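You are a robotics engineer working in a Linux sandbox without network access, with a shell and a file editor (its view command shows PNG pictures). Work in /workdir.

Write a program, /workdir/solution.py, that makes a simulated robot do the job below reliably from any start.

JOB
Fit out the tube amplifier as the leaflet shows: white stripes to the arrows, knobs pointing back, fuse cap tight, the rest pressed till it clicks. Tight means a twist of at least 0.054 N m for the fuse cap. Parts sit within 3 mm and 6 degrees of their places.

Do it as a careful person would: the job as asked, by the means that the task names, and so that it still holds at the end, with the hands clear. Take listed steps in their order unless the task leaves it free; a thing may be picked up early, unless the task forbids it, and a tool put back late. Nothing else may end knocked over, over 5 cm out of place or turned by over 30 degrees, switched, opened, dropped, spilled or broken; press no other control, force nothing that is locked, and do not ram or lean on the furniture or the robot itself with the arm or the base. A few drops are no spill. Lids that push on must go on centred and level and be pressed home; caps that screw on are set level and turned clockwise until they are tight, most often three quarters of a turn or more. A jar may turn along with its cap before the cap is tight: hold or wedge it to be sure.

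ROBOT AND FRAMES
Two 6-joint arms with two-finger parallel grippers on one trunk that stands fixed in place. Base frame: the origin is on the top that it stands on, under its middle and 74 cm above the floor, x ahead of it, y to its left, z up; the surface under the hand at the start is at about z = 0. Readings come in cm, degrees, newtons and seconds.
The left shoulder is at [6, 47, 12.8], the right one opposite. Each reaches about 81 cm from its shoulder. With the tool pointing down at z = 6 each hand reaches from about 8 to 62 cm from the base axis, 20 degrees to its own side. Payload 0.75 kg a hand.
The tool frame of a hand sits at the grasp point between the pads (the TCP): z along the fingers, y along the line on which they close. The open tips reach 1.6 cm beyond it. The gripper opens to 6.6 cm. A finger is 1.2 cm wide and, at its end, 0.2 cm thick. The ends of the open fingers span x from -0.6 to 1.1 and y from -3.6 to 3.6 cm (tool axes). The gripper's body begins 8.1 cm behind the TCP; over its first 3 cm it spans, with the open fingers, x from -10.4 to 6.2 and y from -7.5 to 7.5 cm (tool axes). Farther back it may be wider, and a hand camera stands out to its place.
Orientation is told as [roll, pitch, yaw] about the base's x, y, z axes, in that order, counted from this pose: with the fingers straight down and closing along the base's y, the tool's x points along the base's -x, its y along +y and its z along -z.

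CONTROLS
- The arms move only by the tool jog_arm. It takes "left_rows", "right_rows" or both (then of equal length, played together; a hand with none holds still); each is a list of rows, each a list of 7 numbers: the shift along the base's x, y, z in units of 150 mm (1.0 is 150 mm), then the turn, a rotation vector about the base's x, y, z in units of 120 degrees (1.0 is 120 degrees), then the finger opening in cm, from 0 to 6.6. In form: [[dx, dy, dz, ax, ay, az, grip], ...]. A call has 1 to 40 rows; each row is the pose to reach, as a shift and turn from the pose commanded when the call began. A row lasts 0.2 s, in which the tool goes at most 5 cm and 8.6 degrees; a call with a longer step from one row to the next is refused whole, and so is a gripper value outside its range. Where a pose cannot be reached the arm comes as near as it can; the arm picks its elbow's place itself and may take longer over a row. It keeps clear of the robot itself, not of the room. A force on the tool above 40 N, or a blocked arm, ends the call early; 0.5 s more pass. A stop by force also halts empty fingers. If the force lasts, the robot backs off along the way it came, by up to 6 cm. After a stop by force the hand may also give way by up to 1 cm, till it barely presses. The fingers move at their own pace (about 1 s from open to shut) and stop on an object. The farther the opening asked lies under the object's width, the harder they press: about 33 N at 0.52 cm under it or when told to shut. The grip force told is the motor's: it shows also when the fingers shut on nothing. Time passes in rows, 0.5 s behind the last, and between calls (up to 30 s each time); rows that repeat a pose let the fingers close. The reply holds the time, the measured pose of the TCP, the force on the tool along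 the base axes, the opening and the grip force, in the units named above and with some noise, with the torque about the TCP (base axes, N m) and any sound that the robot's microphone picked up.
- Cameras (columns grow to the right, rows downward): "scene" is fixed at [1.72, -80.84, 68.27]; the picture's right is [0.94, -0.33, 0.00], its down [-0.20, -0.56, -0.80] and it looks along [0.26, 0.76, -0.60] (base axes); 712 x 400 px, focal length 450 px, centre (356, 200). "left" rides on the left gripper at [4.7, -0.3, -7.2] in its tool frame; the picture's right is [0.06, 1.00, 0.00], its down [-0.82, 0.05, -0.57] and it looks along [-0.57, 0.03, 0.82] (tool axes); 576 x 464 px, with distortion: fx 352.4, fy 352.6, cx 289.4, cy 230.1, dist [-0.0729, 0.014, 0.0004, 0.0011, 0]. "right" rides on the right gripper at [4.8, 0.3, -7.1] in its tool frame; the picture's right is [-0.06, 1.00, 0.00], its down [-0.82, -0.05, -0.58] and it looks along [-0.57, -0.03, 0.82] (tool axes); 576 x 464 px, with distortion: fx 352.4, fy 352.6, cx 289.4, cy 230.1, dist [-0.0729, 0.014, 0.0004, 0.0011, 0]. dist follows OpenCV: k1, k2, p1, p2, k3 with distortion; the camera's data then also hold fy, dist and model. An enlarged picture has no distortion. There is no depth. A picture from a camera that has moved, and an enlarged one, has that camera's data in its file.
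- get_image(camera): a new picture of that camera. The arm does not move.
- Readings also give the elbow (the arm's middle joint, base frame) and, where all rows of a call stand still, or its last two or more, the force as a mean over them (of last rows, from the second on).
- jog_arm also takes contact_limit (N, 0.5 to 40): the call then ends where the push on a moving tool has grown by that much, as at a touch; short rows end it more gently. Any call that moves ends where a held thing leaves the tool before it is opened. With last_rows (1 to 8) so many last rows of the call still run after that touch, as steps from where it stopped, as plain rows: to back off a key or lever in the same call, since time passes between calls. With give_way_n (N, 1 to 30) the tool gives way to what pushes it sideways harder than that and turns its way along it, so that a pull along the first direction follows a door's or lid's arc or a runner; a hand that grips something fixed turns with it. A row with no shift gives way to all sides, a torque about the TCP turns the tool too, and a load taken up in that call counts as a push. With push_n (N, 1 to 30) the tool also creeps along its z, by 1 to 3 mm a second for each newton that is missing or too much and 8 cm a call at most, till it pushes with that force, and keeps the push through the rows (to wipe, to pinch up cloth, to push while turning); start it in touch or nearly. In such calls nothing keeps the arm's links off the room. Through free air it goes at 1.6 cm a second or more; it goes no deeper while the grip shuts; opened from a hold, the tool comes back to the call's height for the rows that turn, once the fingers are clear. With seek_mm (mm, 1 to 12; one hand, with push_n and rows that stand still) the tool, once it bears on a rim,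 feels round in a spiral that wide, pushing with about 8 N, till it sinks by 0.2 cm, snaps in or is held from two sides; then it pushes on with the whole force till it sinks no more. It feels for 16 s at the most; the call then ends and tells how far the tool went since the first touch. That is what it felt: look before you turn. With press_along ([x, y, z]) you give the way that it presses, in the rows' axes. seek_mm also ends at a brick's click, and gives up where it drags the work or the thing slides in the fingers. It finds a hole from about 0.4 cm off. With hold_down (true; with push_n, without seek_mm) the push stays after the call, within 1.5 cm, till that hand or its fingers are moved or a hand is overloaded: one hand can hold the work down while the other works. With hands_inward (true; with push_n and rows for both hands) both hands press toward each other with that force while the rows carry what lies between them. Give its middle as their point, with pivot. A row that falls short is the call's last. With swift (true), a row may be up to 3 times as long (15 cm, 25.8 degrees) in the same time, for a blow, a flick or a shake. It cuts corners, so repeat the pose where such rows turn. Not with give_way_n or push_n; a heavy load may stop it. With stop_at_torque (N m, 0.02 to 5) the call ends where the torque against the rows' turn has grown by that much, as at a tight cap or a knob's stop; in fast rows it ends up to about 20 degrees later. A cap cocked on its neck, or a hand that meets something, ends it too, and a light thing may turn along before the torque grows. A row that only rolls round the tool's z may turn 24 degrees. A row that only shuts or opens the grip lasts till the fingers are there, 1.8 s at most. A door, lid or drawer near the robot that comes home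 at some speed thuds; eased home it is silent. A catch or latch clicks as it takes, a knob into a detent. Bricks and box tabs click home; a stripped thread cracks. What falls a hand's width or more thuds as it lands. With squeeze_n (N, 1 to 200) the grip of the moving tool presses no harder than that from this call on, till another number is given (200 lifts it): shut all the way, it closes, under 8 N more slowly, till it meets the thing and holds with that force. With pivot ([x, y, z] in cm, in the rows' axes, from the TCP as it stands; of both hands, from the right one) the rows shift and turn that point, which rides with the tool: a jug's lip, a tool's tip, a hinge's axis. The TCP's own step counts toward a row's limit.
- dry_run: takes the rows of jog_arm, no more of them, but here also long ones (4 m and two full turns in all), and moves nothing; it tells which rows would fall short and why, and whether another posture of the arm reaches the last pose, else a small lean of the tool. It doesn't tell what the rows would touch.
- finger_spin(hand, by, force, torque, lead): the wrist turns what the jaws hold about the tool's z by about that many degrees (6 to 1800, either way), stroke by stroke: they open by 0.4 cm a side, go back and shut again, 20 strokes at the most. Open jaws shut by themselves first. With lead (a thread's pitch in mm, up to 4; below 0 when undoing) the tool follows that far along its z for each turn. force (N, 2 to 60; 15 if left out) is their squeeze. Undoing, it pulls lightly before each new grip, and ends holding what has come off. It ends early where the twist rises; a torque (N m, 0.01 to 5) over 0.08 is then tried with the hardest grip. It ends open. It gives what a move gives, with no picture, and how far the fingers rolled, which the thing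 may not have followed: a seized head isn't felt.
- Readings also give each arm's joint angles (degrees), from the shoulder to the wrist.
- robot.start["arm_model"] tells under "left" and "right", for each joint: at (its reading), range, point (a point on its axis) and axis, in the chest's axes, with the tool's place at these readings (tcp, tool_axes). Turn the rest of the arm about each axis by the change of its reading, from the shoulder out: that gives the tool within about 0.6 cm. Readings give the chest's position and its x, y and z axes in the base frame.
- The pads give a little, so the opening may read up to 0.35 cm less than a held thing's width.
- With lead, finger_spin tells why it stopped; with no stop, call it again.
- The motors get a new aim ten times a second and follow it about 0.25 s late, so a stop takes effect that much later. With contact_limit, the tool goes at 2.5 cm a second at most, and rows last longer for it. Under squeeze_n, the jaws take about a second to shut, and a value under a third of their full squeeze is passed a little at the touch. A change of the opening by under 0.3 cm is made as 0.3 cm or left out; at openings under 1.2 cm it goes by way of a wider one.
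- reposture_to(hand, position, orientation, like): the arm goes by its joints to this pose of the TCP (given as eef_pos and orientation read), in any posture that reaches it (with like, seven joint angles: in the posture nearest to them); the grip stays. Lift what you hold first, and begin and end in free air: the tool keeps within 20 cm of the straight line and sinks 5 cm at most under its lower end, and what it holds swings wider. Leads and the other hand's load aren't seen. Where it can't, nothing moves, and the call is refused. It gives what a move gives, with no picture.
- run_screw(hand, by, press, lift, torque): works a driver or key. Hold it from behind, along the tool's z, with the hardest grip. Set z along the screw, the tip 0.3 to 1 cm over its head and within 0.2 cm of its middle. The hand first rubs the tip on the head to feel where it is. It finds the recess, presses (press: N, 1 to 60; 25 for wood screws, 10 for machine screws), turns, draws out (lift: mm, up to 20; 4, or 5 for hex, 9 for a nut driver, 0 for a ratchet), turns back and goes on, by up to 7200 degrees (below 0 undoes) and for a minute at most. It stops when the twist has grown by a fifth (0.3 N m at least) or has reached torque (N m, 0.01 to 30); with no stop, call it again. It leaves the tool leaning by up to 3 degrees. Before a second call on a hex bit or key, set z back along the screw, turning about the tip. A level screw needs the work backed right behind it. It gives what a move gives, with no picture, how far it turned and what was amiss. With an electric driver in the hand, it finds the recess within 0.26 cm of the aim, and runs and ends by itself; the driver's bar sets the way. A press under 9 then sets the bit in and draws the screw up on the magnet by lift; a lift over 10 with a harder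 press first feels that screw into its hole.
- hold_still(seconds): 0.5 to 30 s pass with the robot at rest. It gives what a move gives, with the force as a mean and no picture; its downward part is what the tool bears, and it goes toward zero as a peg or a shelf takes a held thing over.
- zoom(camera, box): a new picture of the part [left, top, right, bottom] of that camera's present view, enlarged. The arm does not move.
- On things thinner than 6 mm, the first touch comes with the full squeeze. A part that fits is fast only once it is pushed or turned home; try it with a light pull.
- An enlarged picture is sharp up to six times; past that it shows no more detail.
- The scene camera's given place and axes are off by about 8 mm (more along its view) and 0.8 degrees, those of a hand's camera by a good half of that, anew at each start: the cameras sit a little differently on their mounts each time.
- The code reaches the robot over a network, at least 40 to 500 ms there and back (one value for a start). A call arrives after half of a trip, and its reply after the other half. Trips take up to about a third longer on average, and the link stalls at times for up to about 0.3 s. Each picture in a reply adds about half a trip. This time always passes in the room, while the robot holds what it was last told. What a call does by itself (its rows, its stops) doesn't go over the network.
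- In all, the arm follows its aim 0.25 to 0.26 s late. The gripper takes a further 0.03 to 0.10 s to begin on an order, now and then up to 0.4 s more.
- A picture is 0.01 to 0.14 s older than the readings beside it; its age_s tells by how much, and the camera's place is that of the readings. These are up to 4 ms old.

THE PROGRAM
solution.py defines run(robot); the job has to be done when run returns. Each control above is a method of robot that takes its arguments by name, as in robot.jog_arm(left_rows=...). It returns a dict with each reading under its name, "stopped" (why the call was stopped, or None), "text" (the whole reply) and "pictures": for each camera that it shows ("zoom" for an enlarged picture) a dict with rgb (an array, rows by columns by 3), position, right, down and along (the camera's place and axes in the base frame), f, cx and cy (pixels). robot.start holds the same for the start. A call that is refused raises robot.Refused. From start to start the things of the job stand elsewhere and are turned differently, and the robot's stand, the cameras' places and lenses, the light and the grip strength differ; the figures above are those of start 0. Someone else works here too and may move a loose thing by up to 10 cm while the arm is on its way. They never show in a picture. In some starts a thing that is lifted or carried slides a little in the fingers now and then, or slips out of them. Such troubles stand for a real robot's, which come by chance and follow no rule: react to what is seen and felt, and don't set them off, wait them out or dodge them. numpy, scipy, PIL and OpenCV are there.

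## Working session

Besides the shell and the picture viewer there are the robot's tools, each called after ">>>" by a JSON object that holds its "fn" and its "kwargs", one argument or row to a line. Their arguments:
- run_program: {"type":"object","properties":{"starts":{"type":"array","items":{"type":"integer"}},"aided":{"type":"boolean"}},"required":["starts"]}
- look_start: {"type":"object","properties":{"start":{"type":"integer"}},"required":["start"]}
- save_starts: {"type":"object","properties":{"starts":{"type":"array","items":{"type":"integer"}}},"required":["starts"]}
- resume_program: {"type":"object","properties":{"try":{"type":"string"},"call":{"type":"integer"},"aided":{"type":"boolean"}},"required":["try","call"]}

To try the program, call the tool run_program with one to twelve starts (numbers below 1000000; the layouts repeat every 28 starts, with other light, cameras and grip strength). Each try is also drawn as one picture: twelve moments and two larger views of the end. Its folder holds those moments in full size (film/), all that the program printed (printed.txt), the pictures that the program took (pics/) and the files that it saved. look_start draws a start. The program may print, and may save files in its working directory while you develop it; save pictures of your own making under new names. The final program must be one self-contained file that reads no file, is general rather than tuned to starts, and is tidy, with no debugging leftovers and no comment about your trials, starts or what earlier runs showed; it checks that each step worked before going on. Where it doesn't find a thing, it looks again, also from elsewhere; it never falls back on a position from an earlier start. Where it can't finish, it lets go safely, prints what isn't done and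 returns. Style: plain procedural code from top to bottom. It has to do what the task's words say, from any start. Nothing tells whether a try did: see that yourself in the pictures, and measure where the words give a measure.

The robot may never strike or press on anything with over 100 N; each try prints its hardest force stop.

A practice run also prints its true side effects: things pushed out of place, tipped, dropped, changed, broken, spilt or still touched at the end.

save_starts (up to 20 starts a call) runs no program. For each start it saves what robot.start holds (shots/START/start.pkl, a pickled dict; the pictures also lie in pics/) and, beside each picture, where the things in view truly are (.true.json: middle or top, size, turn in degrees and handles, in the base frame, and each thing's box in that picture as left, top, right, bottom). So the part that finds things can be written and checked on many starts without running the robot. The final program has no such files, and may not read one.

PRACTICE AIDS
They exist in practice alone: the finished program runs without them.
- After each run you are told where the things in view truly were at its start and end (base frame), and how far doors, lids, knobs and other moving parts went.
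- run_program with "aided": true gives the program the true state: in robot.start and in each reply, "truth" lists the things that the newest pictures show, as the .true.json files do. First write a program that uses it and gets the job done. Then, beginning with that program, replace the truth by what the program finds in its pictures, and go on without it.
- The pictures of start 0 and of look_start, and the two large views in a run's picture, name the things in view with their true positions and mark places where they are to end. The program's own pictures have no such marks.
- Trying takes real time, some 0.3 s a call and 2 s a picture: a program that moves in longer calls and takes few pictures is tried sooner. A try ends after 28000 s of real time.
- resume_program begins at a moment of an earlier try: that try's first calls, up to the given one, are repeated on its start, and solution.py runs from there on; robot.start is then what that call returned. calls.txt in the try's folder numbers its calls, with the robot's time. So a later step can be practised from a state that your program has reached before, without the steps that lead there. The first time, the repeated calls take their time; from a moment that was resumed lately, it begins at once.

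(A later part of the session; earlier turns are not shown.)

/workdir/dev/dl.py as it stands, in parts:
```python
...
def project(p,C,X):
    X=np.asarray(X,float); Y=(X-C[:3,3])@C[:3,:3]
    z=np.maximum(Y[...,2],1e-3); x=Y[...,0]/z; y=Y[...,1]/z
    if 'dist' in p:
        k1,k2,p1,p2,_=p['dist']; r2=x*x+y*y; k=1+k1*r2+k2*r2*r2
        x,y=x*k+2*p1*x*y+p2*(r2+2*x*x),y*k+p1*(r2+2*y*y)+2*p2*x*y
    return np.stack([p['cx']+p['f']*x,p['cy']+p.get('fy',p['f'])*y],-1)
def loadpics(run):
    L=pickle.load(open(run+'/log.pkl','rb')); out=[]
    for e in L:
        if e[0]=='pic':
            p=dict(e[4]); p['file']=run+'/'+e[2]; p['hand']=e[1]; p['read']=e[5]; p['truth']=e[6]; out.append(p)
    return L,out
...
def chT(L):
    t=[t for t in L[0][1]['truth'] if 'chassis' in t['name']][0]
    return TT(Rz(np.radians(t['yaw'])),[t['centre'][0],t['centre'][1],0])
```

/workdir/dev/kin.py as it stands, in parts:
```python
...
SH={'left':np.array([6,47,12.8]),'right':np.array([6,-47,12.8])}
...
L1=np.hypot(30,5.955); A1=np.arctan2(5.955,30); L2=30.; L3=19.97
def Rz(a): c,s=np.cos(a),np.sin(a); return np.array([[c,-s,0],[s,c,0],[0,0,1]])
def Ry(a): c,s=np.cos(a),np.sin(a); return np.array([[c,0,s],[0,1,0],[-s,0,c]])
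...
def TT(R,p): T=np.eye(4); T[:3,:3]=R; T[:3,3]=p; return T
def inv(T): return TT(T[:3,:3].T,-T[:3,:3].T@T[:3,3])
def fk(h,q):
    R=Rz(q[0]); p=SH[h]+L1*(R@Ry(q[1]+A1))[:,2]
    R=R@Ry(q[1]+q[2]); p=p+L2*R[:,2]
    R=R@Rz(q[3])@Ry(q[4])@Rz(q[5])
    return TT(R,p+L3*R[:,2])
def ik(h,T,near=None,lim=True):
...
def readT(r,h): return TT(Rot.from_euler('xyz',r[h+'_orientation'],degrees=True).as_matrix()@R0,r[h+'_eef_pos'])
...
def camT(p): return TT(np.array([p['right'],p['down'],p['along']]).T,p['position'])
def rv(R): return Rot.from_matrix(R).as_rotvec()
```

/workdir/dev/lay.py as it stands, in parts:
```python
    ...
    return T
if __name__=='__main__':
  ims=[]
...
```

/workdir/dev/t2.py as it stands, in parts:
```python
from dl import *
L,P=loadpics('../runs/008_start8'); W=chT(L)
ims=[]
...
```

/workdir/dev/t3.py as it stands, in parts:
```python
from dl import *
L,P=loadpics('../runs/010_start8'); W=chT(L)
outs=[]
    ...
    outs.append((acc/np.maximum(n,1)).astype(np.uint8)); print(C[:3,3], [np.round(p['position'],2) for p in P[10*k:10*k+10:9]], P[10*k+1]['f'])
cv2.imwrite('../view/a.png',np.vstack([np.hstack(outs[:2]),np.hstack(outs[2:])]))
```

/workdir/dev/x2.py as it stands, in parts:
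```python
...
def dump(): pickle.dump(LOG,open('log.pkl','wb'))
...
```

View /workdir/view/a.png

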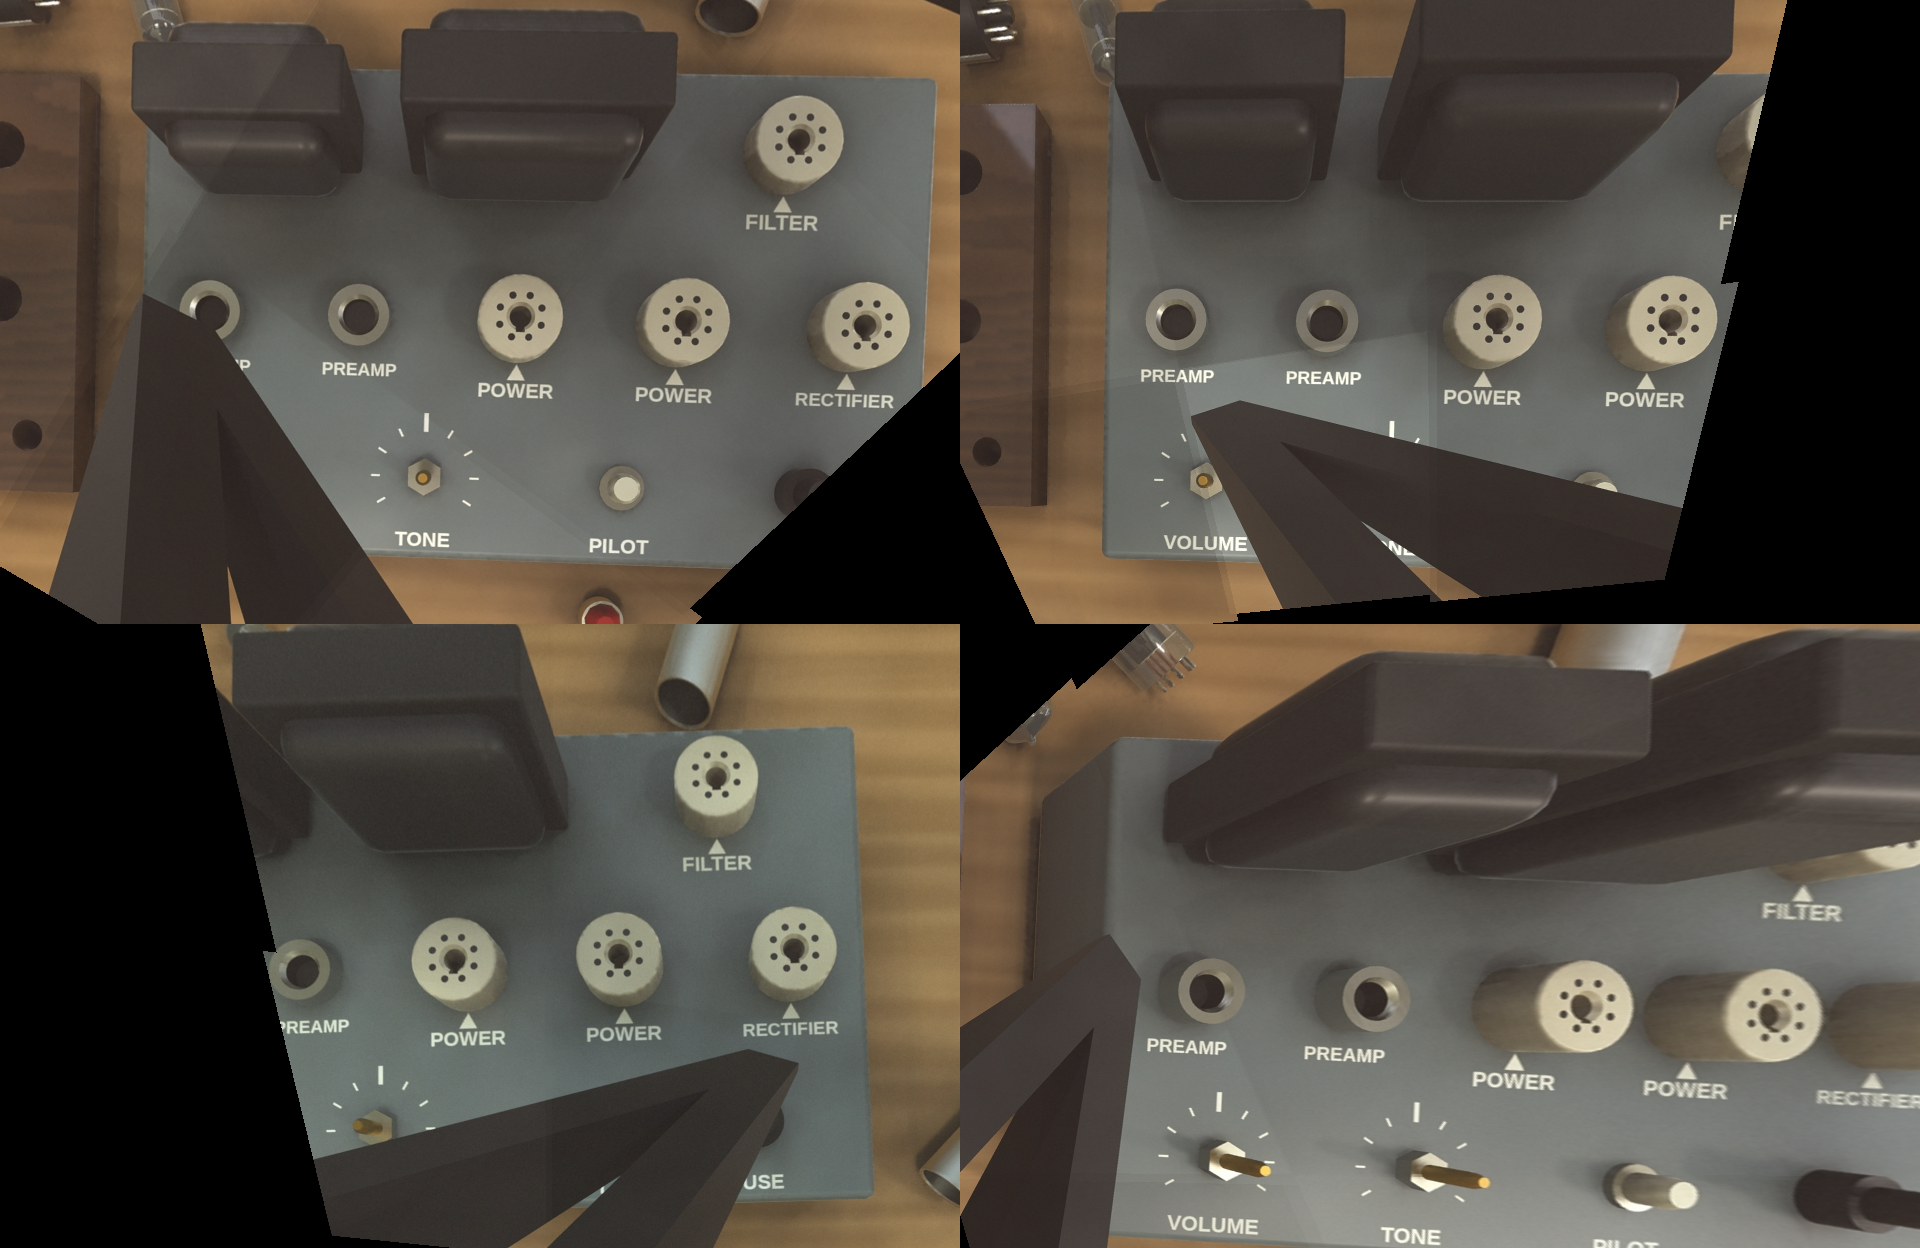

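View /workdir/view/b.png

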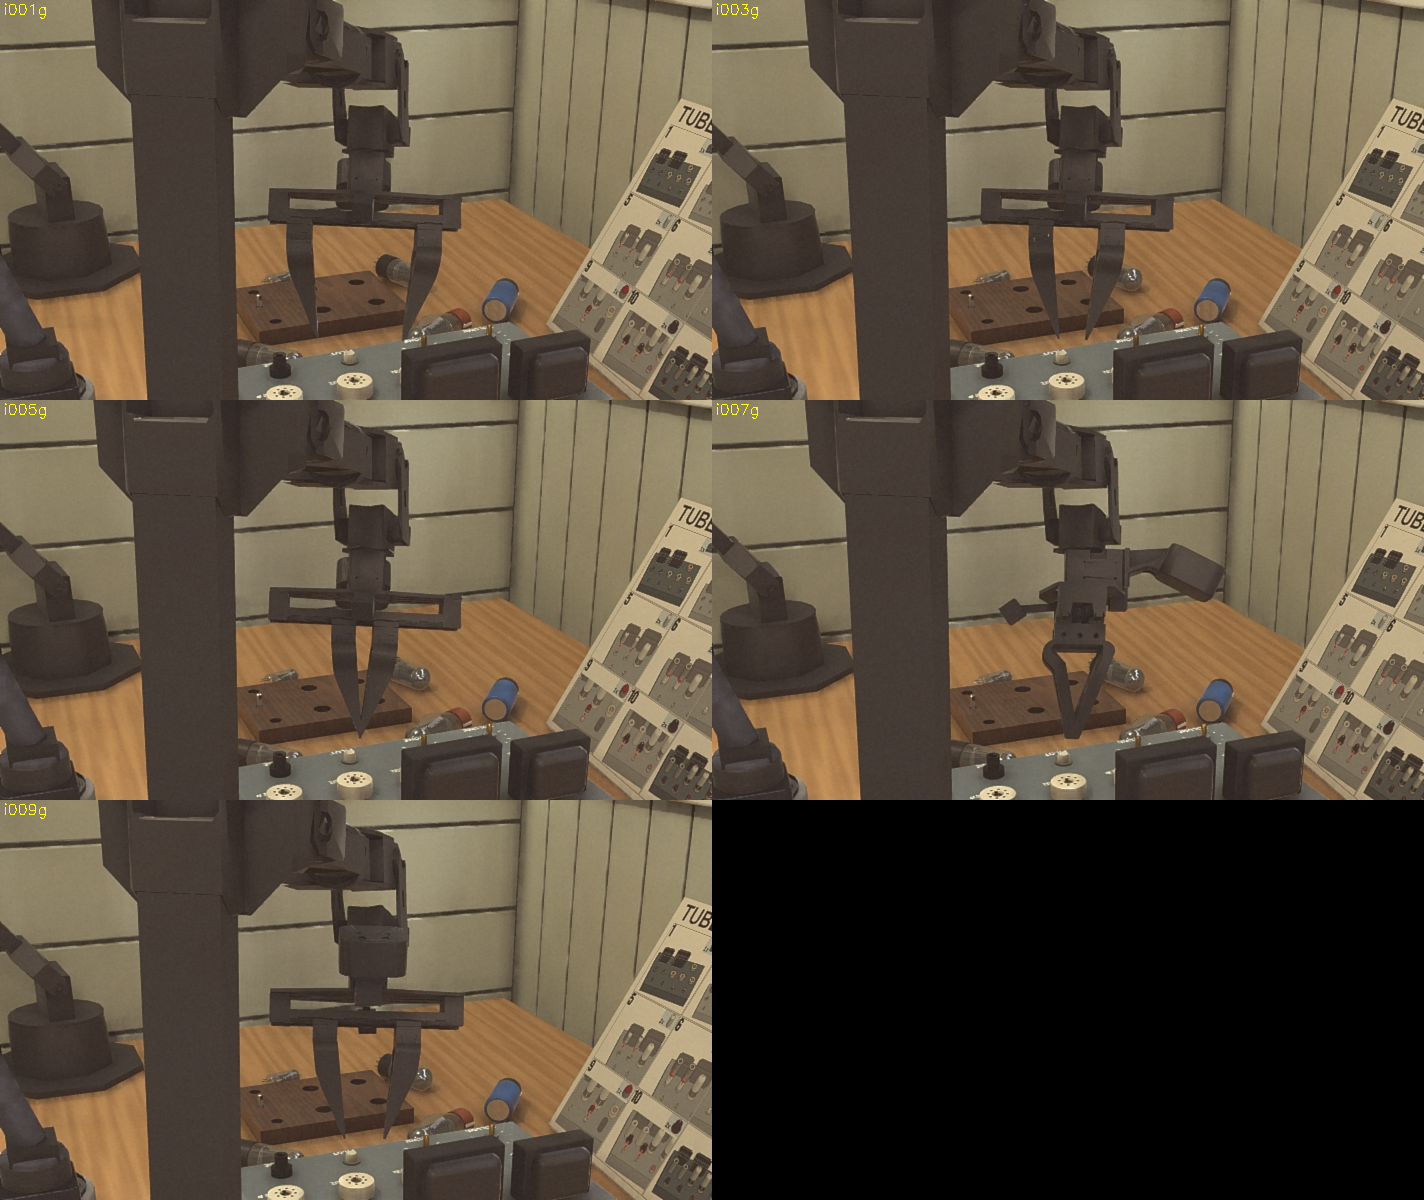

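```bash
cd /workdir/dev; cat > sfm.py <<'E'
from dl import *
from scipy.optimize import least_squares
RES=20
def warp(p,im,C,c,z,hw,hh,res=RES):
    xs=c[0]+np.arange(-hw,hw+1)/res; ys=c[1]-np.arange(-hh,hh+1)/res
    X,Y=np.meshgrid(xs,ys); u=project(p,C,np.stack([X,Y,X*0+z],-1)).astype(np.float32)
    ok=(u[...,0]>1)&(u[...,0]<im.shape[1]-2)&(u[...,1]>1)&(u[...,1]<im.shape[0]-2)
    return cv2.remap(im,u[...,0],u[...,1],cv2.INTER_LINEAR),ok
def match(p,im,C,M,rad,thr=.7,multi=1):
    out=[]
    for k,(X,t) in M.items():
        hh,hw=t.shape[0]//2,t.shape[1]//2; r=int(rad*RES)
        w,ok=warp(p,im,C,X,X[2],hw+r,hh+r)
        if ok.mean()<.2: continue
        s=cv2.matchTemplate(w,cv2.GaussianBlur(t,(0,0),.8),cv2.TM_CCOEFF_NORMED)
        s[cv2.matchTemplate(ok.astype(np.float32),t*0+1,cv2.TM_CCORR)<t.size-.5]=0
        j,i=np.unravel_index(s.argmax(),s.shape)
        if s[j,i]<thr or i in(0,2*r) or j in(0,2*r): continue
        dx=.5*(s[j,i-1]-s[j,i+1])/(s[j,i-1]-2*s[j,i]+s[j,i+1]); dy=.5*(s[j-1,i]-s[j+1,i])/(s[j-1,i]-2*s[j,i]+s[j+1,i])
        out.append((k,project(p,C,X+np.array([i+dx-r,-(j+dy-r),0])/RES),s[j,i]))
    return out
def dT(v): return TT(Rot.from_rotvec(v[:3]).as_matrix(),v[3:])
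def pnp(p,C,X,u,prior=(.05,2.),fs=1.):
    f=lambda v:np.r_[(project(p,C@dT(v),X)-u).ravel(),v[:3]/prior[0],v[3:]/prior[1]]
    r=least_squares(f,np.zeros(6),loss='cauchy',f_scale=fs,x_scale=[.01]*3+[.3]*3)
    C=C@dT(r.x); return C,np.linalg.norm(project(p,C,X)-u,axis=1)
def locate(p,im,C,M,rads=(3,1,.4)):
    for rad in rads:
        m=match(p,im,C,M,rad,.62)
        if len(m)<3: return None,[]
        X=np.array([M[k][0] for k,_,_ in m]); u=np.array([a for _,a,_ in m])
        if rad>2:
            d=u-project(p,C,X); n=(np.linalg.norm(d[:,None]-d[None],axis=2)<p['f']*.04)
            s=n[n.sum(1).argmax()]; X=X[s]; u=u[s]
        C,e=pnp(p,C,X,u,fs=3 if rad>2 else 1)
    return C,[a for a,b in zip(m,e) if b<1.5*p['f']/350]
def gray(p): return cv2.imread(p['file']).astype(np.float32).mean(2)
PATCH={'pre1':(-13.4,-2.1,5,1.8,.5),'pre2':(-7.3,-2.1,5,1.8,.5),'pow1':(-1,-2.75,5,1.8,.75),'pow2':(5.4,-2.75,5,1.8,.75),'rec':(12.4,-2.75,5,2.2,.75),'fil':(9.6,4.3,5,1.7,.75),
 'vol':(-12,-9,5,1.9,.5),'tone':(-4.5,-9,5,1.4,.5),'pilot':(3.5,-9,5,1.5,.5),'fuse':(11,-9,5,1.4,.5),
 'vt':(-12,-4.4,5,1.5,.65),'tt':(-4.5,-4.4,5,1.5,.65),'vl':(-13.9,-6.5,5,.5,1.4),'vr':(-10.1,-6.5,5,.5,1.4),'tl':(-6.4,-6.5,5,.5,1.4),'tr':(-2.6,-6.5,5,.5,1.4),
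 's1':(-1,-.2,6.4,1.2,1.2),'s2':(5.4,-.2,6.4,1.2,1.2),'s3':(12.4,-.2,6.4,1.2,1.2),'s4':(9.6,6.8,6.4,1.2,1.2)}
if __name__=='__main__':
    P=[]
    for run in ['008_start8','008_start0','008_start11','008_start16','010_start8']:
        L,Q=loadpics('../runs/'+run); W=chT(L)
        for p in Q: p['W']=W; p['C0']=inv(W)@camT(p); p['run']=run
        P+=Q
    ref=[p for p in P if p['run']=='010_start8'][0]
    px=np.array([(359,369),(515,391),(673,395),(844,401),(781,222),(422,539),(618,546),(936,80)],float)
    u=project(ref,ref['C0'],np.c_[px[:,0]/24-20,13-px[:,1]/24,px[:,0]*0+4.5])
    X=np.array([(-7.3,-2.1,5),(-1,-3,5),(5.4,-3,5),(12.4,-3,5),(9.6,4.1,5),(-4.5,-9,5),(3.5,-9,5),(16,10,5)])
    C,e=pnp(ref,ref['C0'],X,u,fs=5); print(e)
    im=gray(ref)
    M={k:(np.array(v[:3],float),warp(ref,im,C,v,v[2],int(v[3]*RES),int(v[4]*RES))[0]) for k,v in PATCH.items() if k not in('pre1','vol','fuse','vt','vl','vr')}
    for it in range(3):
        for p in P:
            p['C'],p['m']=locate(p,gray(p),p['C'] if it and len(p['m'])>=6 else p['C0'],M,(.6,.3) if it and len(p['m'])>=6 else (3,1,.4))
        G=[p for p in P if len(p['m'])>=6]; print(it,len(G),len(P),np.mean([len(p['m']) for p in G]))
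        keys=list(M); XX=np.array([M[k][0] for k in keys])
        for rep in range(6):   # gauss-newton with schur complement
            H=np.zeros((len(keys)*3,)*2); g=np.zeros(len(keys)*3); E=[]
            for p in G:
                idx=[keys.index(k) for k,_,_ in p['m']]; u=np.array([a for _,a,_ in p['m']]); sc=350/p['f']*min(1.5,p['f']/350)**1
                if p['run']=='010_start8' and p['f']>500: pr=(.003,2)
                p['C'],e=pnp(p,p['C'],XX[idx],u); E+=list(e*sc)
                r=(project(p,p['C'],XX[idx])-u).ravel(); w=np.repeat(1/np.sqrt(1+(e*sc/.5)**2),2)*sc
                Jc=np.array([(project(p,p['C']@dT(v*1e-5),XX[idx])-u).ravel()-r for v in np.eye(6)]).T/1e-5*w[:,None]
                Jx=np.zeros((len(r),len(g)))
                for a in range(3):
                    d=((project(p,p['C'],XX[idx]+np.eye(3)[a]*1e-5)-u).ravel()-r)/1e-5*w
                    for n,i in enumerate(idx): Jx[2*n:2*n+2,3*i+a]=d[2*n:2*n+2]
                N=np.eye(len(r))-Jc@np.linalg.pinv(Jc); H+=Jx.T@N@Jx; g+=Jx.T@N@(r*w)
            pw=np.array([[1,1,1e6 if XX[i,2]<5.5 else 1] for i in range(len(keys))]).ravel()
            XX=XX-np.linalg.solve(H+np.diag(pw),g).reshape(-1,3)
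        print('rms',np.sqrt(np.mean(np.square(E))),np.median(E))
        for k,x in zip(keys,XX): print(k,x-M[k][0],end='; ')
        M={}; ims=[gray(p).astype(np.uint8) for p in G]
        for k,v in PATCH.items():
            z=XX[keys.index(k),2] if k in keys else v[2]; st=[]
            for p,im in zip(G,ims):
                if k in keys and k not in [a for a,_,_ in p['m']]: continue
                w,ok=warp(p,im.astype(np.float32),p['C'],v,z,int(v[3]*RES),int(v[4]*RES))
                if ok.all() and w.std()>8: st.append((p['f']/np.linalg.norm(p['C'][:3,3]-v[:3]),(w-np.median(w))/w.std()))
            st.sort(key=lambda a:-a[0]); M[k]=(np.array([v[0],v[1],z]),np.median([a for _,a in st[:25]],0).astype(np.float32))
    pickle.dump((M,P),open('sfm.pkl','wb'))
    S=[]
    for p,im in sorted(zip(G,ims),key=lambda a:-a[0]['f']/a[0]['C'][2,3])[:70]:
        w,ok=warp(p,im.astype(np.float32),p['C'],(0,0),5,340,220); w[~ok|(w<60)]=np.nan; S.append(w/np.nanmedian(w))
    cv2.imwrite('../view/a.png',cv2.resize(np.nan_to_num(np.nanmedian(S,0))*100,None,fx=2,fy=2))
E
time python3 sfm.py 2>&1 | tail -8 | cut -c1-900
```

```text
[1.021 1.363 0.995 0.554 1.141 0.623 1.998 1.345]
0 178 216 11.460674157303371
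rms 0.09332628934757611 0.06129869760154925
pre2 [-0.061  0.061  0.   ]; pow1 [0.036 0.025 0.   ]; pow2 [0.048 0.007 0.   ]; rec [-0.04  -0.016 -0.   ]; fil [-0.081 -0.073 -0.   ]; tone [-0.023 -0.072 -0.   ]; pilot [ 0.094 -0.049 -0.   ]; tt [-0.013  0.02  -0.   ]; tl [-0.059 -0.018 -0.   ]; tr [ 0.014 -0.02  -0.   ]; s1 [ 0.074  0.1   -0.048]; s2 [ 0.082  0.071 -0.047]; s3 [-0.013  0.019 -0.046]; s4 [-0.057 -0.054 -0.049]; 1 180 216 15.705555555555556
rms 0.09057010211738638 0.04848771602651455
pre1 [-0.005  0.003  0.   ]; pre2 [ 0.     0.002 -0.   ]; pow1 [ 0.001 -0.002  0.   ]; pow2 [ 0.    -0.007  0.   ]; rec [-0.001 -0.003  0.   ]; fil [-0.002 -0.004 -0.   ]; vol [0.002 0.001 0.   ]; tone [ 0.001 -0.     0.   ]; pilot [-0.     0.002 -0.   ]; fuse [ 0.005  0.009 -0.   ]; vt [ 0.    -0.002 -0.   ]; tt [ 0.002  0.001 -0.   ]; vl [-0.002  0.001  0.   ]; vr [ 0.001  0.001 -0.   ]; tl [ 0.001  0.001 -0.   ]; tr [ 0.001  0.001 -0.   ]; s1 [-0.002  0.     0.001]; s2 [-0.    -0.001 -0.   ]; s3 [-0.001 -0.002 -0.003]; s4 [-0.001  0.     0.004]; 2 180 216 15.716666666666667
rms 0.09299672838613596 0.04842023197343724
pre1 [-0.002  0.001  0.   ]; pre2 [-0.     0.001 -0.   ]; pow1 [ 0.    -0.002  0.   ]; pow2 [-0.    -0.006  0.   ]; rec [-0.001 -0.003  0.   ]; fil [-0.    -0.004 -0.   ]; vol [0.002 0.001 0.   ]; tone [-0.     0.001  0.   ]; pilot [ 0.     0.003 -0.   ]; fuse [ 0.005  0.009 -0.   ]; vt [ 0.    -0.002 -0.   ]; tt [ 0.001  0.001 -0.   ]; vl [0.    0.001 0.   ]; vr [ 0.     0.001 -0.   ]; tl [-0.     0.001 -0.   ]; tr [ 0.     0.001 -0.   ]; s1 [-0.002 -0.001  0.001]; s2 [-0.002 -0.002  0.   ]; s3 [-0.001 -0.002 -0.   ]; s4 [0.001 0.002 0.   ]; 
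real	1m0.804s
user	0m53.054s
sys	0m1.537s
```

View /workdir/view/a.png

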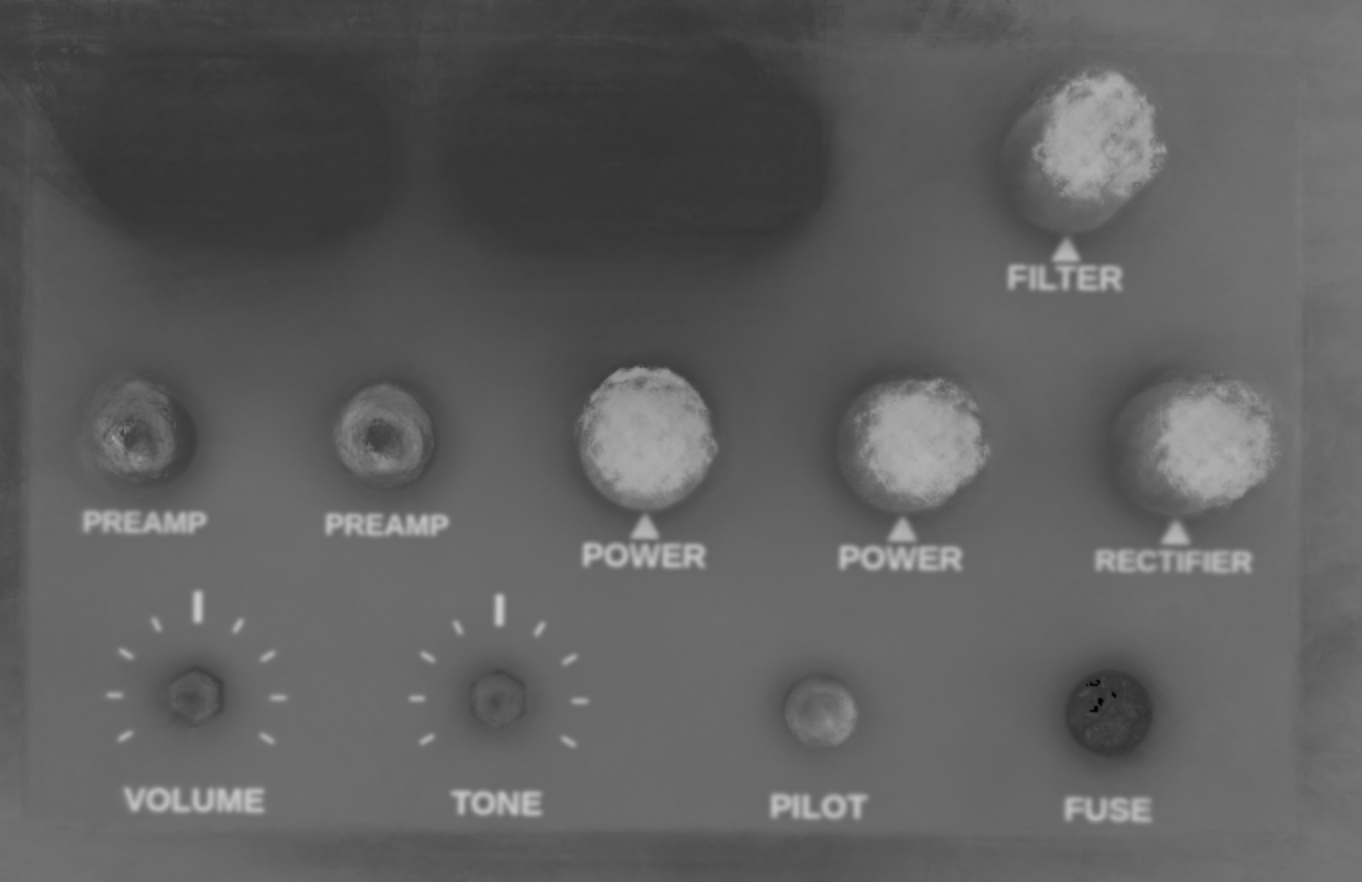

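```bash
cd /workdir/dev; cat > t4.py <<'E'
from sfm import *
M,P=pickle.load(open('sfm.pkl','rb'))
G=[p for p in P if len(p['m'])>=8]
def med(c,z,hw,hh,res,key=None,n=25):
    st=[]
    for p in sorted(G,key=lambda p:-p['f']/np.linalg.norm(p['C'][:3,3]-[c[0],c[1],z])):
        if key and key not in [a for a,_,_ in p['m']]: continue
        w,ok=warp(p,gray(p),p['C'],c,z,int(hw*res),int(hh*res),res)
        if ok.all(): st.append((w-np.median(w))/w.std())
        if len(st)>=n: break
    return np.median(st,0)
def blobs(w,c,res,thr):
    n,l,st,ce=cv2.connectedComponentsWithStats((w>thr).astype(np.uint8))
    return [(c[0]+(ce[i][0]-w.shape[1]//2)/res,c[1]-(ce[i][1]-w.shape[0]//2)/res,st[i][4]/res**2) for i in range(1,n) if st[i][4]>20]
pts={}
for k in('s1','s2','s3','s4'):
    c=M[k][0]; w=med(c,c[2],1.25,1.25,60,k); b=np.array(blobs(-w,c,60,1.0)); b=b[(b[:,2]<.1)&(b[:,2]>.02)]; m=b[:,:2].mean(0); pts[k]=m
    print(k,c[2],len(b),m,np.linalg.norm(b[:,:2]-m,axis=1).mean(),np.sqrt(b[:,2].mean()/np.pi),np.sort(np.degrees(np.arctan2(*(b[:,:2]-m).T[::-1])))[:3])
for k,c in(('vt',(-12,-6.4)),('tt',(-4.5,-6.4))):
    w=med(c,5,2.8,2.9,40,k); b=np.array(blobs(w,c,40,2.0)); print(b[np.hypot(b[:,0]-c[0],b[:,1]-c[1])>1.5])
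for k in('pow1','pow2','rec','fil'):
    c=M[k][0]; w=med(c,5,1,1.2,60,k); print(k,[np.round(b,3) for b in blobs(w,c,60,1.0) if abs(b[0]-c[0])<.15])
E
python3 t4.py
```

```text
s1 6.353658192528342 10 [-0.899 -0.092] 1.0382627409581873 0.12793136173204978 [-159.323 -112.04   -65.718]
s2 6.352936137798941 10 [ 5.297 -0.14 ] 1.0226437826622994 0.13950309230847052 [-150.39  -130.981  -96.312]
s3 6.351180561622946 9 [12.525 -0.068] 0.953313626503069 0.13415760395992715 [-154.129 -116.959  -78.364]
s4 6.35554311673144 10 [9.65  6.622] 1.0222308128739825 0.13450134521549875 [-174.613 -141.005 -121.012]
[[-12.076  -4.146   0.169]
 [-13.117  -4.585   0.036]
 [-11.072  -4.62    0.044]
 [-13.873  -5.322   0.037]
 [-10.325  -5.383   0.039]
 [-14.158  -6.36    0.034]
 [-10.065  -6.425   0.042]
 [-13.894  -7.378   0.04 ]
 [-10.349  -7.434   0.041]
 [-13.652  -8.943   0.169]
 [-12.884  -8.988   0.367]
 [-11.942  -8.993   0.203]
 [-11.287  -8.987   0.302]
 [-10.712  -8.987   0.223]]
[[-4.537 -4.23   0.191]
 [-5.574 -4.671  0.044]
 [-3.532 -4.703  0.049]
 [-6.33  -5.403  0.047]
 [-2.786 -5.463  0.05 ]
 [-6.598 -6.438  0.048]
 [-2.524 -6.501  0.045]
 [-6.344 -7.456  0.048]
 [-2.809 -7.514  0.05 ]
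 [-4.829 -9.019  0.642]
 [-3.77  -9.033  0.219]]
pow1 [array([-0.895, -2.243,  0.226])]
pow2 [array([ 5.256, -1.649,  0.106]), array([ 5.532, -2.297,  0.209]), array([ 5.513, -2.93 ,  0.276])]
rec [array([12.369, -2.39 ,  0.205]), array([12.486, -2.979,  0.334])]
fil [array([9.632, 4.682, 0.216])]
```

```bash
cd /workdir/dev; cat > t5.py <<'E'
exec(open('t4.py').read().split('pts={}')[0])
pts={}
for k in('s1','s2','s3','s4'):
    c=M[k][0]; w=med(c,c[2],1.25,1.25,60,k); b=np.array(blobs(-w,c,60,1.0)); b=b[(b[:,2]<.1)&(b[:,2]>.02)]
    m0=np.median(np.array([x for x in blobs(-w,c,60,1.0) if x[2]>.3 and x[2]<1.2])[:,:2],0); d=np.linalg.norm(b[:,:2]-m0,axis=1); b=b[abs(d-.87)<.15]; m=b[:,:2].mean(0); pts[k]=m
    print(k,len(b),m,np.linalg.norm(b[:,:2]-m,axis=1).mean(),np.sqrt(b[:,2].mean()/np.pi),np.sort(np.degrees(np.arctan2(*(b[:,:2]-m).T[::-1]))).mean())
a=np.arctan2(*(pts['s3']-pts['s1'])[::-1]); print(np.degrees(a))
A=TT(Rz(-a),[0,0,0]); A[:2,3]=np.array([-.5,0])-(A@[*pts['s1'],0,1])[:2]
for k in pts: print(k,(A@[*pts[k],0,1])[:2])
for v in((-12.112,-6.392),(-4.561,-6.47)): print((A@[*v,0,1])[:2])
for p in P:
    if p['C'] is not None: p['C']=A@p['C']
# share the pose of each full picture with its tiles
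Q=[p for p in P if p['run']=='010_start8']
for i in range(4):
    f=Q[10*i]
    for p in Q[10*i+1:10*i+10]: p['C']=f['C']@inv(camT(f))@camT(p) if len(p['m'])<5 else p['C']
pickle.dump((A,P),open('sfm2.pkl','wb'))
# side views: vertical planes through features, facing the camera
rows=[]
for c,nm in(((-7,0),'pre2'),((-.5,0),'pow'),((-4.1,-6.4),'tone'),((4,-6.6),'pilot'),((11.2,-6.6),'fuse')):
    cand=[]
    for p in P:
        if p['C'] is None or (len(p['m'])<8 and p['run']!='010_start8'): continue
        d=p['C'][:3,3]-[*c,6]; u=project(p,p['C'],np.array([[*c,5],[*c,7.5]]))
        if (u>25).all() and (u[:,0]<550).all() and (u[:,1]<440).all(): cand.append((p['f']/np.linalg.norm(d)*np.hypot(*d[:2])/np.linalg.norm(d),p))
    cand.sort(key=lambda a:-a[0]); r=[]
    for _,p in cand[:4]:
        d=p['C'][:3,3]-[*c,6]; e=np.array([-d[1],d[0],0])/np.hypot(*d[:2])
        s,z=np.meshgrid(np.arange(-150,150)/70,8.3-np.arange(280)/70)
        u=project(p,p['C'],np.array([*c,0])+s[...,None]*e+z[...,None]*[0,0,1]).astype(np.float32)
        w=cv2.remap(cv2.imread(p['file']),u[...,0],u[...,1],cv2.INTER_CUBIC); w=(255*(w/255.)**.7).astype(np.uint8)
        for zz in np.arange(5,8.1,.5): y=int(round((8.3-zz)*70)); cv2.line(w,(145,y),(155,y),(0,0,255)); cv2.putText(w,str(zz),(0,y+4),0,.35,(0,255,255)); cv2.line(w,(25,y),(35,y),(0,0,255))
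        for x in np.arange(-2,2.1,.5): cv2.line(w,(int(150+70*x),270),(int(150+70*x),280),(0,0,255))
        r.append(w)
    rows.append(np.vstack(r))
cv2.imwrite('../view/a.png',np.hstack(rows))
E
python3 t5.py
```

```text
s1 8 [-0.872 -0.062] 0.8765335236768425 0.13622416917511684 -0.5998273740387248
s2 8 [ 5.556 -0.129] 0.8762300919657943 0.1363458160240411 -0.6626465560984585
s3 8 [12.393 -0.2  ] 0.8754458447969315 0.1391143378049521 -0.6332444724746296
s4 8 [9.659 6.871] 0.8756566145850821 0.14085136049562638 -0.6242206786171565
-0.5946049399595729
s1 [-0.5  0. ]
s2 [5.928 0.   ]
s3 [12.765  0.   ]
s4 [9.958 7.042]
[-11.674  -6.446]
[-4.123 -6.446]
```

View /workdir/view/a.png

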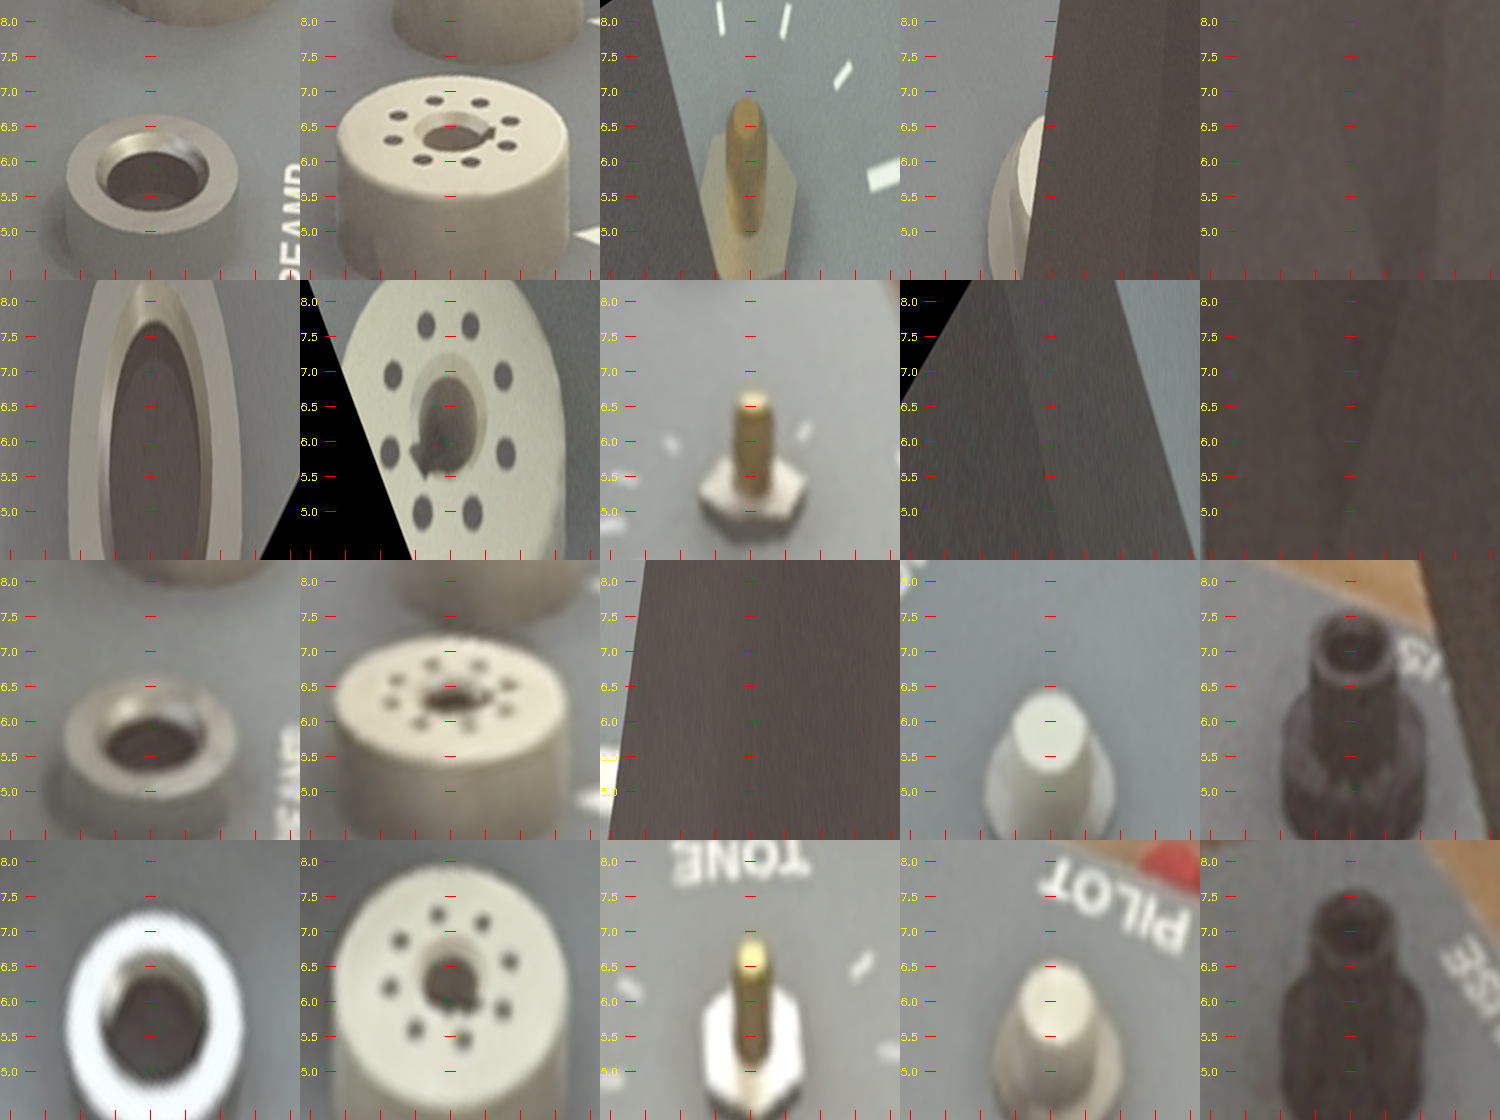

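```bash
cd /workdir/dev; cat > t6.py <<'E'
from sfm import *
A,P=pickle.load(open('sfm2.pkl','rb'))
for p in P:
    if p['C'] is not None:
        c=p['C'][:3,3]; c[:]=(c-[-.5,0,5])/1.005+[-.4,0,5]
pickle.dump(P,open('sfm3.pkl','wb'))
E
python3 t6.py; cat > t7.py <<'E'
from sfm import *
import sys
P=pickle.load(open('sfm3.pkl','rb'))
def chain(h,q):
    R=Rz(q[0]); p=SH[h]; ax=[np.array([0,0,1.]),R[:,1]]; pt=[p,p]
    p=p+L1*(R@Ry(q[1]+A1))[:,2]; R=R@Ry(q[1]+q[2]); ax+=[R[:,1],R[:,2]]; pt+=[p,p]; e=p
    p=p+L2*R[:,2]; R=R@Rz(q[3]); ax+=[R[:,1]]; pt+=[p]; w=p
    R=R@Ry(q[4])@Rz(q[5]); ax+=[R[:,2]]; pt+=[p]
    coms=[(.8,SH[h]+(e-SH[h])*.68,1),(.32,e+(w-e)*.35,2),(.41,e+(w-e)*.83,3),(.115,w+R[:,2]*4.7,4),(.25,w+R[:,2]*9,5),(.42,w+R@[-1.5,0,10.5],5)]
    tau=np.array([sum(np.cross(c-pt[j],[0,0,-9.81*m])@ax[j] for m,c,k in coms if k>=j) for j in range(6)])/100
    return tau
def model(v,d):
    h=d['h']; q=d['q']+v['off']+v['comp']*d['tau']+v['sg']*np.tanh(d['tau']/.03)+v['bl']*d['dir']+v['gain']*(d['q']-d['qm'])
    T=fk(h,q); B=TT(np.eye(3),SH[h])
    return B@dT(v['base'])@inv(B)@T@dT(v['mount'])@d['M']
SIG={'off':[.05]*6,'comp':[1e-6,.01,.01,.03,.03,.03],'sg':[1e-6]+[.01]*5,'bl':[.01]*6,'gain':[.02]*6,'base':[.01]*3+[.5]*3,'mount':[.02]*3+[.5]*3}
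for use in (['off','mount'],['off','mount','comp'],['off','mount','comp','sg'],['off','mount','comp','sg','bl'],['off','mount','comp','sg','bl','base'],list(SIG)):
  print(use)
  for run in ['008_start8','008_start0','008_start11','008_start16']:
    L,_=loadpics('../runs/'+run); D=[]; prev={}; dirs={}
    for e in L:
        if e[0]=='jog':
            qs=[ik(e[1],T,lim=False) for T in e[2]]; dirs[e[1]]=np.sign(qs[-1]-(qs[-2] if len(qs)>1 else prev[e[1]])); prev[e[1]]=qs[-1]
        if e[0]=='pic':
            p=[p for p in P if p['file'].endswith(run+'/'+e[2])][0]; h=e[1]
            if len(p['m'])<9: continue
            p0=[x for x in L if x[0]=='start'][0][1]; Mn=inv(readT(p0,h))@camT(p0['pictures'][h])
            Mn[:3,:3]=Rot.from_matrix(Mn[:3,:3]).as_matrix()
            C0=camT(p); C0[:3,:3]=Rot.from_matrix(C0[:3,:3]).as_matrix()
            q=ik(h,C0@inv(Mn),lim=False)
            D.append(dict(h=h,q=q,tau=chain(h,q),dir=dirs[h],M=Mn,C=p['C'],W=p['W']))
    for h in SH:
        qm=np.mean([d['q'] for d in D if d['h']==h],0)
        for d in D:
            if d['h']==h: d['qm']=qm
    def unpack(x):
        V={}; i=3
        for h in SH:
            V[h]={}
            for k in SIG:
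                if k in use: V[h][k]=x[i:i+6]*SIG[k]; i+=6
                else: V[h][k]=np.zeros(6)
        return V,D[0]['W']@TT(Rz(x[0]*.01),[x[1]*.1,x[2]*.1,0])
    def res(x):
        V,W=unpack(x); r=[]
        for d in D:
            E=W@d['C']@inv(model(V[d['h']],d)); pt=(W@d['C']@[0,0,15,1])
            r.append(np.r_[rv(E[:3,:3])*57.3,(E@pt-pt)[:3]*10])
        return np.array(r)
    r=least_squares(lambda x:np.r_[(res(x)/[.1,.1,.1,.3,.3,.3]).ravel(),x],np.zeros(3+12*len(use)),loss='soft_l1',max_nfev=8)
    V,W=unpack(r.x); print('  ',run,len(D),'rms deg/mm',np.sqrt((res(r.x)**2).mean(0)),'raw',np.sqrt((res(r.x*0)**2).mean(0)))
    if len(use)in(5,):
        for h in SH:
            print('      ',h,*[f"{k}{np.round(V[h][k]*([57.3]*3+[10]*3 if k in('mount','base') else 57.3),2)}" for k in use])
E
time python3 t7.py
```

```text
['off', 'mount']
   008_start8 44 rms deg/mm [0.285 0.819 0.227 1.293 1.351 1.056] raw [1.532 1.428 1.63  6.366 8.947 3.577]
   008_start0 44 rms deg/mm [0.666 0.404 0.236 2.115 1.6   0.855] raw [1.472 2.073 1.817 4.432 7.383 5.352]
   008_start11 44 rms deg/mm [0.175 0.331 0.174 1.682 1.232 0.651] raw [1.001 2.389 1.212 3.476 4.935 8.608]
   008_start16 44 rms deg/mm [0.428 1.095 0.742 1.405 1.247 1.935] raw [ 2.427  1.008  4.625  4.615 10.878  5.384]
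['off', 'mount', 'comp']
   008_start8 44 rms deg/mm [0.343 1.13  0.572 2.263 1.736 1.051] raw [1.532 1.428 1.63  6.366 8.947 3.577]
   008_start0 44 rms deg/mm [0.817 0.653 0.195 1.359 1.73  1.281] raw [1.472 2.073 1.817 4.432 7.383 5.352]
   008_start11 44 rms deg/mm [0.345 0.846 0.132 1.409 1.43  1.949] raw [1.001 2.389 1.212 3.476 4.935 8.608]
   008_start16 44 rms deg/mm [0.521 0.769 1.259 0.909 1.579 3.312] raw [ 2.427  1.008  4.625  4.615 10.878  5.384]
['off', 'mount', 'comp', 'sg']
   008_start8 44 rms deg/mm [0.346 1.132 0.573 2.283 1.736 1.055] raw [1.532 1.428 1.63  6.366 8.947 3.577]
   008_start0 44 rms deg/mm [0.811 0.658 0.194 1.337 1.738 1.282] raw [1.472 2.073 1.817 4.432 7.383 5.352]
   008_start11 44 rms deg/mm [0.48  1.63  0.326 1.891 1.685 2.136] raw [1.001 2.389 1.212 3.476 4.935 8.608]
   008_start16 44 rms deg/mm [0.337 0.606 1.249 0.83  1.231 0.856] raw [ 2.427  1.008  4.625  4.615 10.878  5.384]
['off', 'mount', 'comp', 'sg', 'bl']
   008_start8 44 rms deg/mm [0.361 1.026 0.438 1.441 1.581 1.286] raw [1.532 1.428 1.63  6.366 8.947 3.577]
       left off[1.09 0.   0.59 0.19 1.31 0.87] mount[ 0.03 -0.02  0.14  0.1   0.22 -0.38] comp[ 0.   -0.04  0.09 -0.    0.01 -0.  ] sg[-0.    0.    0.02 -0.    0.   -0.  ] bl[-0.01 -0.03  0.02 -0.01  0.02  0.  ]
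       right off[-0.56  0.02  0.15 -0.56 -0.07  1.01] mount[ 0.12  0.09  0.16 -0.44 -0.1   0.05] comp[-0.    0.    0.03  0.02 -0.   -0.  ] sg[ 0.    0.    0.01  0.01 -0.   -0.  ] bl[-0.01  0.   -0.    0.02  0.    0.  ]
   008_start0 44 rms deg/mm [0.771 0.541 0.227 1.852 1.689 1.008] raw [1.472 2.073 1.817 4.432 7.383 5.352]
       left off[ 0.95 -0.47  0.03 -0.2   1.58 -0.47] mount[-0.11  0.03 -0.07  0.1  -0.31 -1.06] comp[ 0.   -0.06  0.    0.03  0.13 -0.  ] sg[-0.   -0.02  0.    0.01  0.06 -0.  ] bl[-0.01 -0.01  0.02 -0.02 -0.03  0.  ]
       right off[-0.9  -0.01  0.23  2.01 -0.18  1.4 ] mount[ 0.02  0.09  0.22  0.31 -1.65  0.45] comp[-0.   -0.01  0.03 -0.01 -0.02  0.  ] sg[-0.   -0.    0.01  0.01 -0.02  0.01] bl[ 0.02 -0.01 -0.02 -0.    0.02  0.02]
   008_start11 44 rms deg/mm [0.422 1.628 0.346 1.739 1.77  1.516] raw [1.001 2.389 1.212 3.476 4.935 8.608]
       left off[-0.72  0.64 -0.11  1.4  -0.39 -0.54] mount[ 0.04  0.18 -0.09  0.2  -1.77  0.51] comp[ 0.    0.08 -0.02  0.01 -0.06 -0.  ] sg[-0.    0.03 -0.    0.01 -0.02 -0.01] bl[-0.05 -0.01 -0.01 -0.01  0.03 -0.01]
       right off[-0.29 -0.67  0.14  0.93  0.76 -1.36] mount[-0.03 -0.05 -0.22  0.37  0.74 -0.64] comp[ 0.   -0.04  0.02  0.04  0.05 -0.  ] sg[-0.   -0.03  0.01  0.03  0.02 -0.  ] bl[ 0.03  0.04  0.   -0.05 -0.02  0.01]
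   008_start16 44 rms deg/mm [0.594 0.665 2.377 1.726 1.725 2.021] raw [ 2.427  1.008  4.625  4.615 10.878  5.384]
       left off[-0.4   0.53 -0.17 -0.71 -1.9  -2.51] mount[-0.13 -0.09 -0.4   0.54  1.56  1.12] comp[ 0.    0.03 -0.02  0.01 -0.07  0.  ] sg[ 0.    0.02 -0.01  0.03 -0.04  0.  ] bl[ 0.   -0.03  0.    0.04 -0.    0.  ]
       right off[ 0.11  0.47 -0.12  0.75 -2.1   2.14] mount[ 0.02  0.18  0.34  1.71 -0.41  1.23] comp[ 0.    0.01 -0.01  0.03 -0.05  0.  ] sg[ 0.    0.02 -0.    0.02 -0.03  0.01] bl[ 0.02 -0.03  0.01  0.04  0.   -0.  ]
['off', 'mount', 'comp', 'sg', 'bl', 'base']
   008_start8 44 rms deg/mm [0.378 0.963 0.426 1.412 1.531 1.423] raw [1.532 1.428 1.63  6.366 8.947 3.577]
   008_start0 44 rms deg/mm [0.594 0.475 0.202 1.251 1.534 1.594] raw [1.472 2.073 1.817 4.432 7.383 5.352]
   008_start11 44 rms deg/mm [0.431 1.608 0.343 1.7   1.745 1.388] raw [1.001 2.389 1.212 3.476 4.935 8.608]
   008_start16 44 rms deg/mm [0.548 0.588 2.363 1.712 1.732 1.765] raw [ 2.427  1.008  4.625  4.615 10.878  5.384]
['off', 'comp', 'sg', 'bl', 'gain', 'base', 'mount']
   008_start8 44 rms deg/mm [0.353 1.163 0.881 1.496 1.729 1.232] raw [1.532 1.428 1.63  6.366 8.947 3.577]
   008_start0 44 rms deg/mm [0.53  0.332 0.215 1.192 1.339 0.761] raw [1.472 2.073 1.817 4.432 7.383 5.352]
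   008_start11 44 rms deg/mm [0.401 1.478 0.316 1.666 1.584 1.233] raw [1.001 2.389 1.212 3.476 4.935 8.608]
   008_start16 44 rms deg/mm [0.607 0.621 2.364 1.647 1.805 1.033] raw [ 2.427  1.008  4.625  4.615 10.878  5.384]
real	1m57.624s
user	1m46.285s
sys	0m0.389s
```

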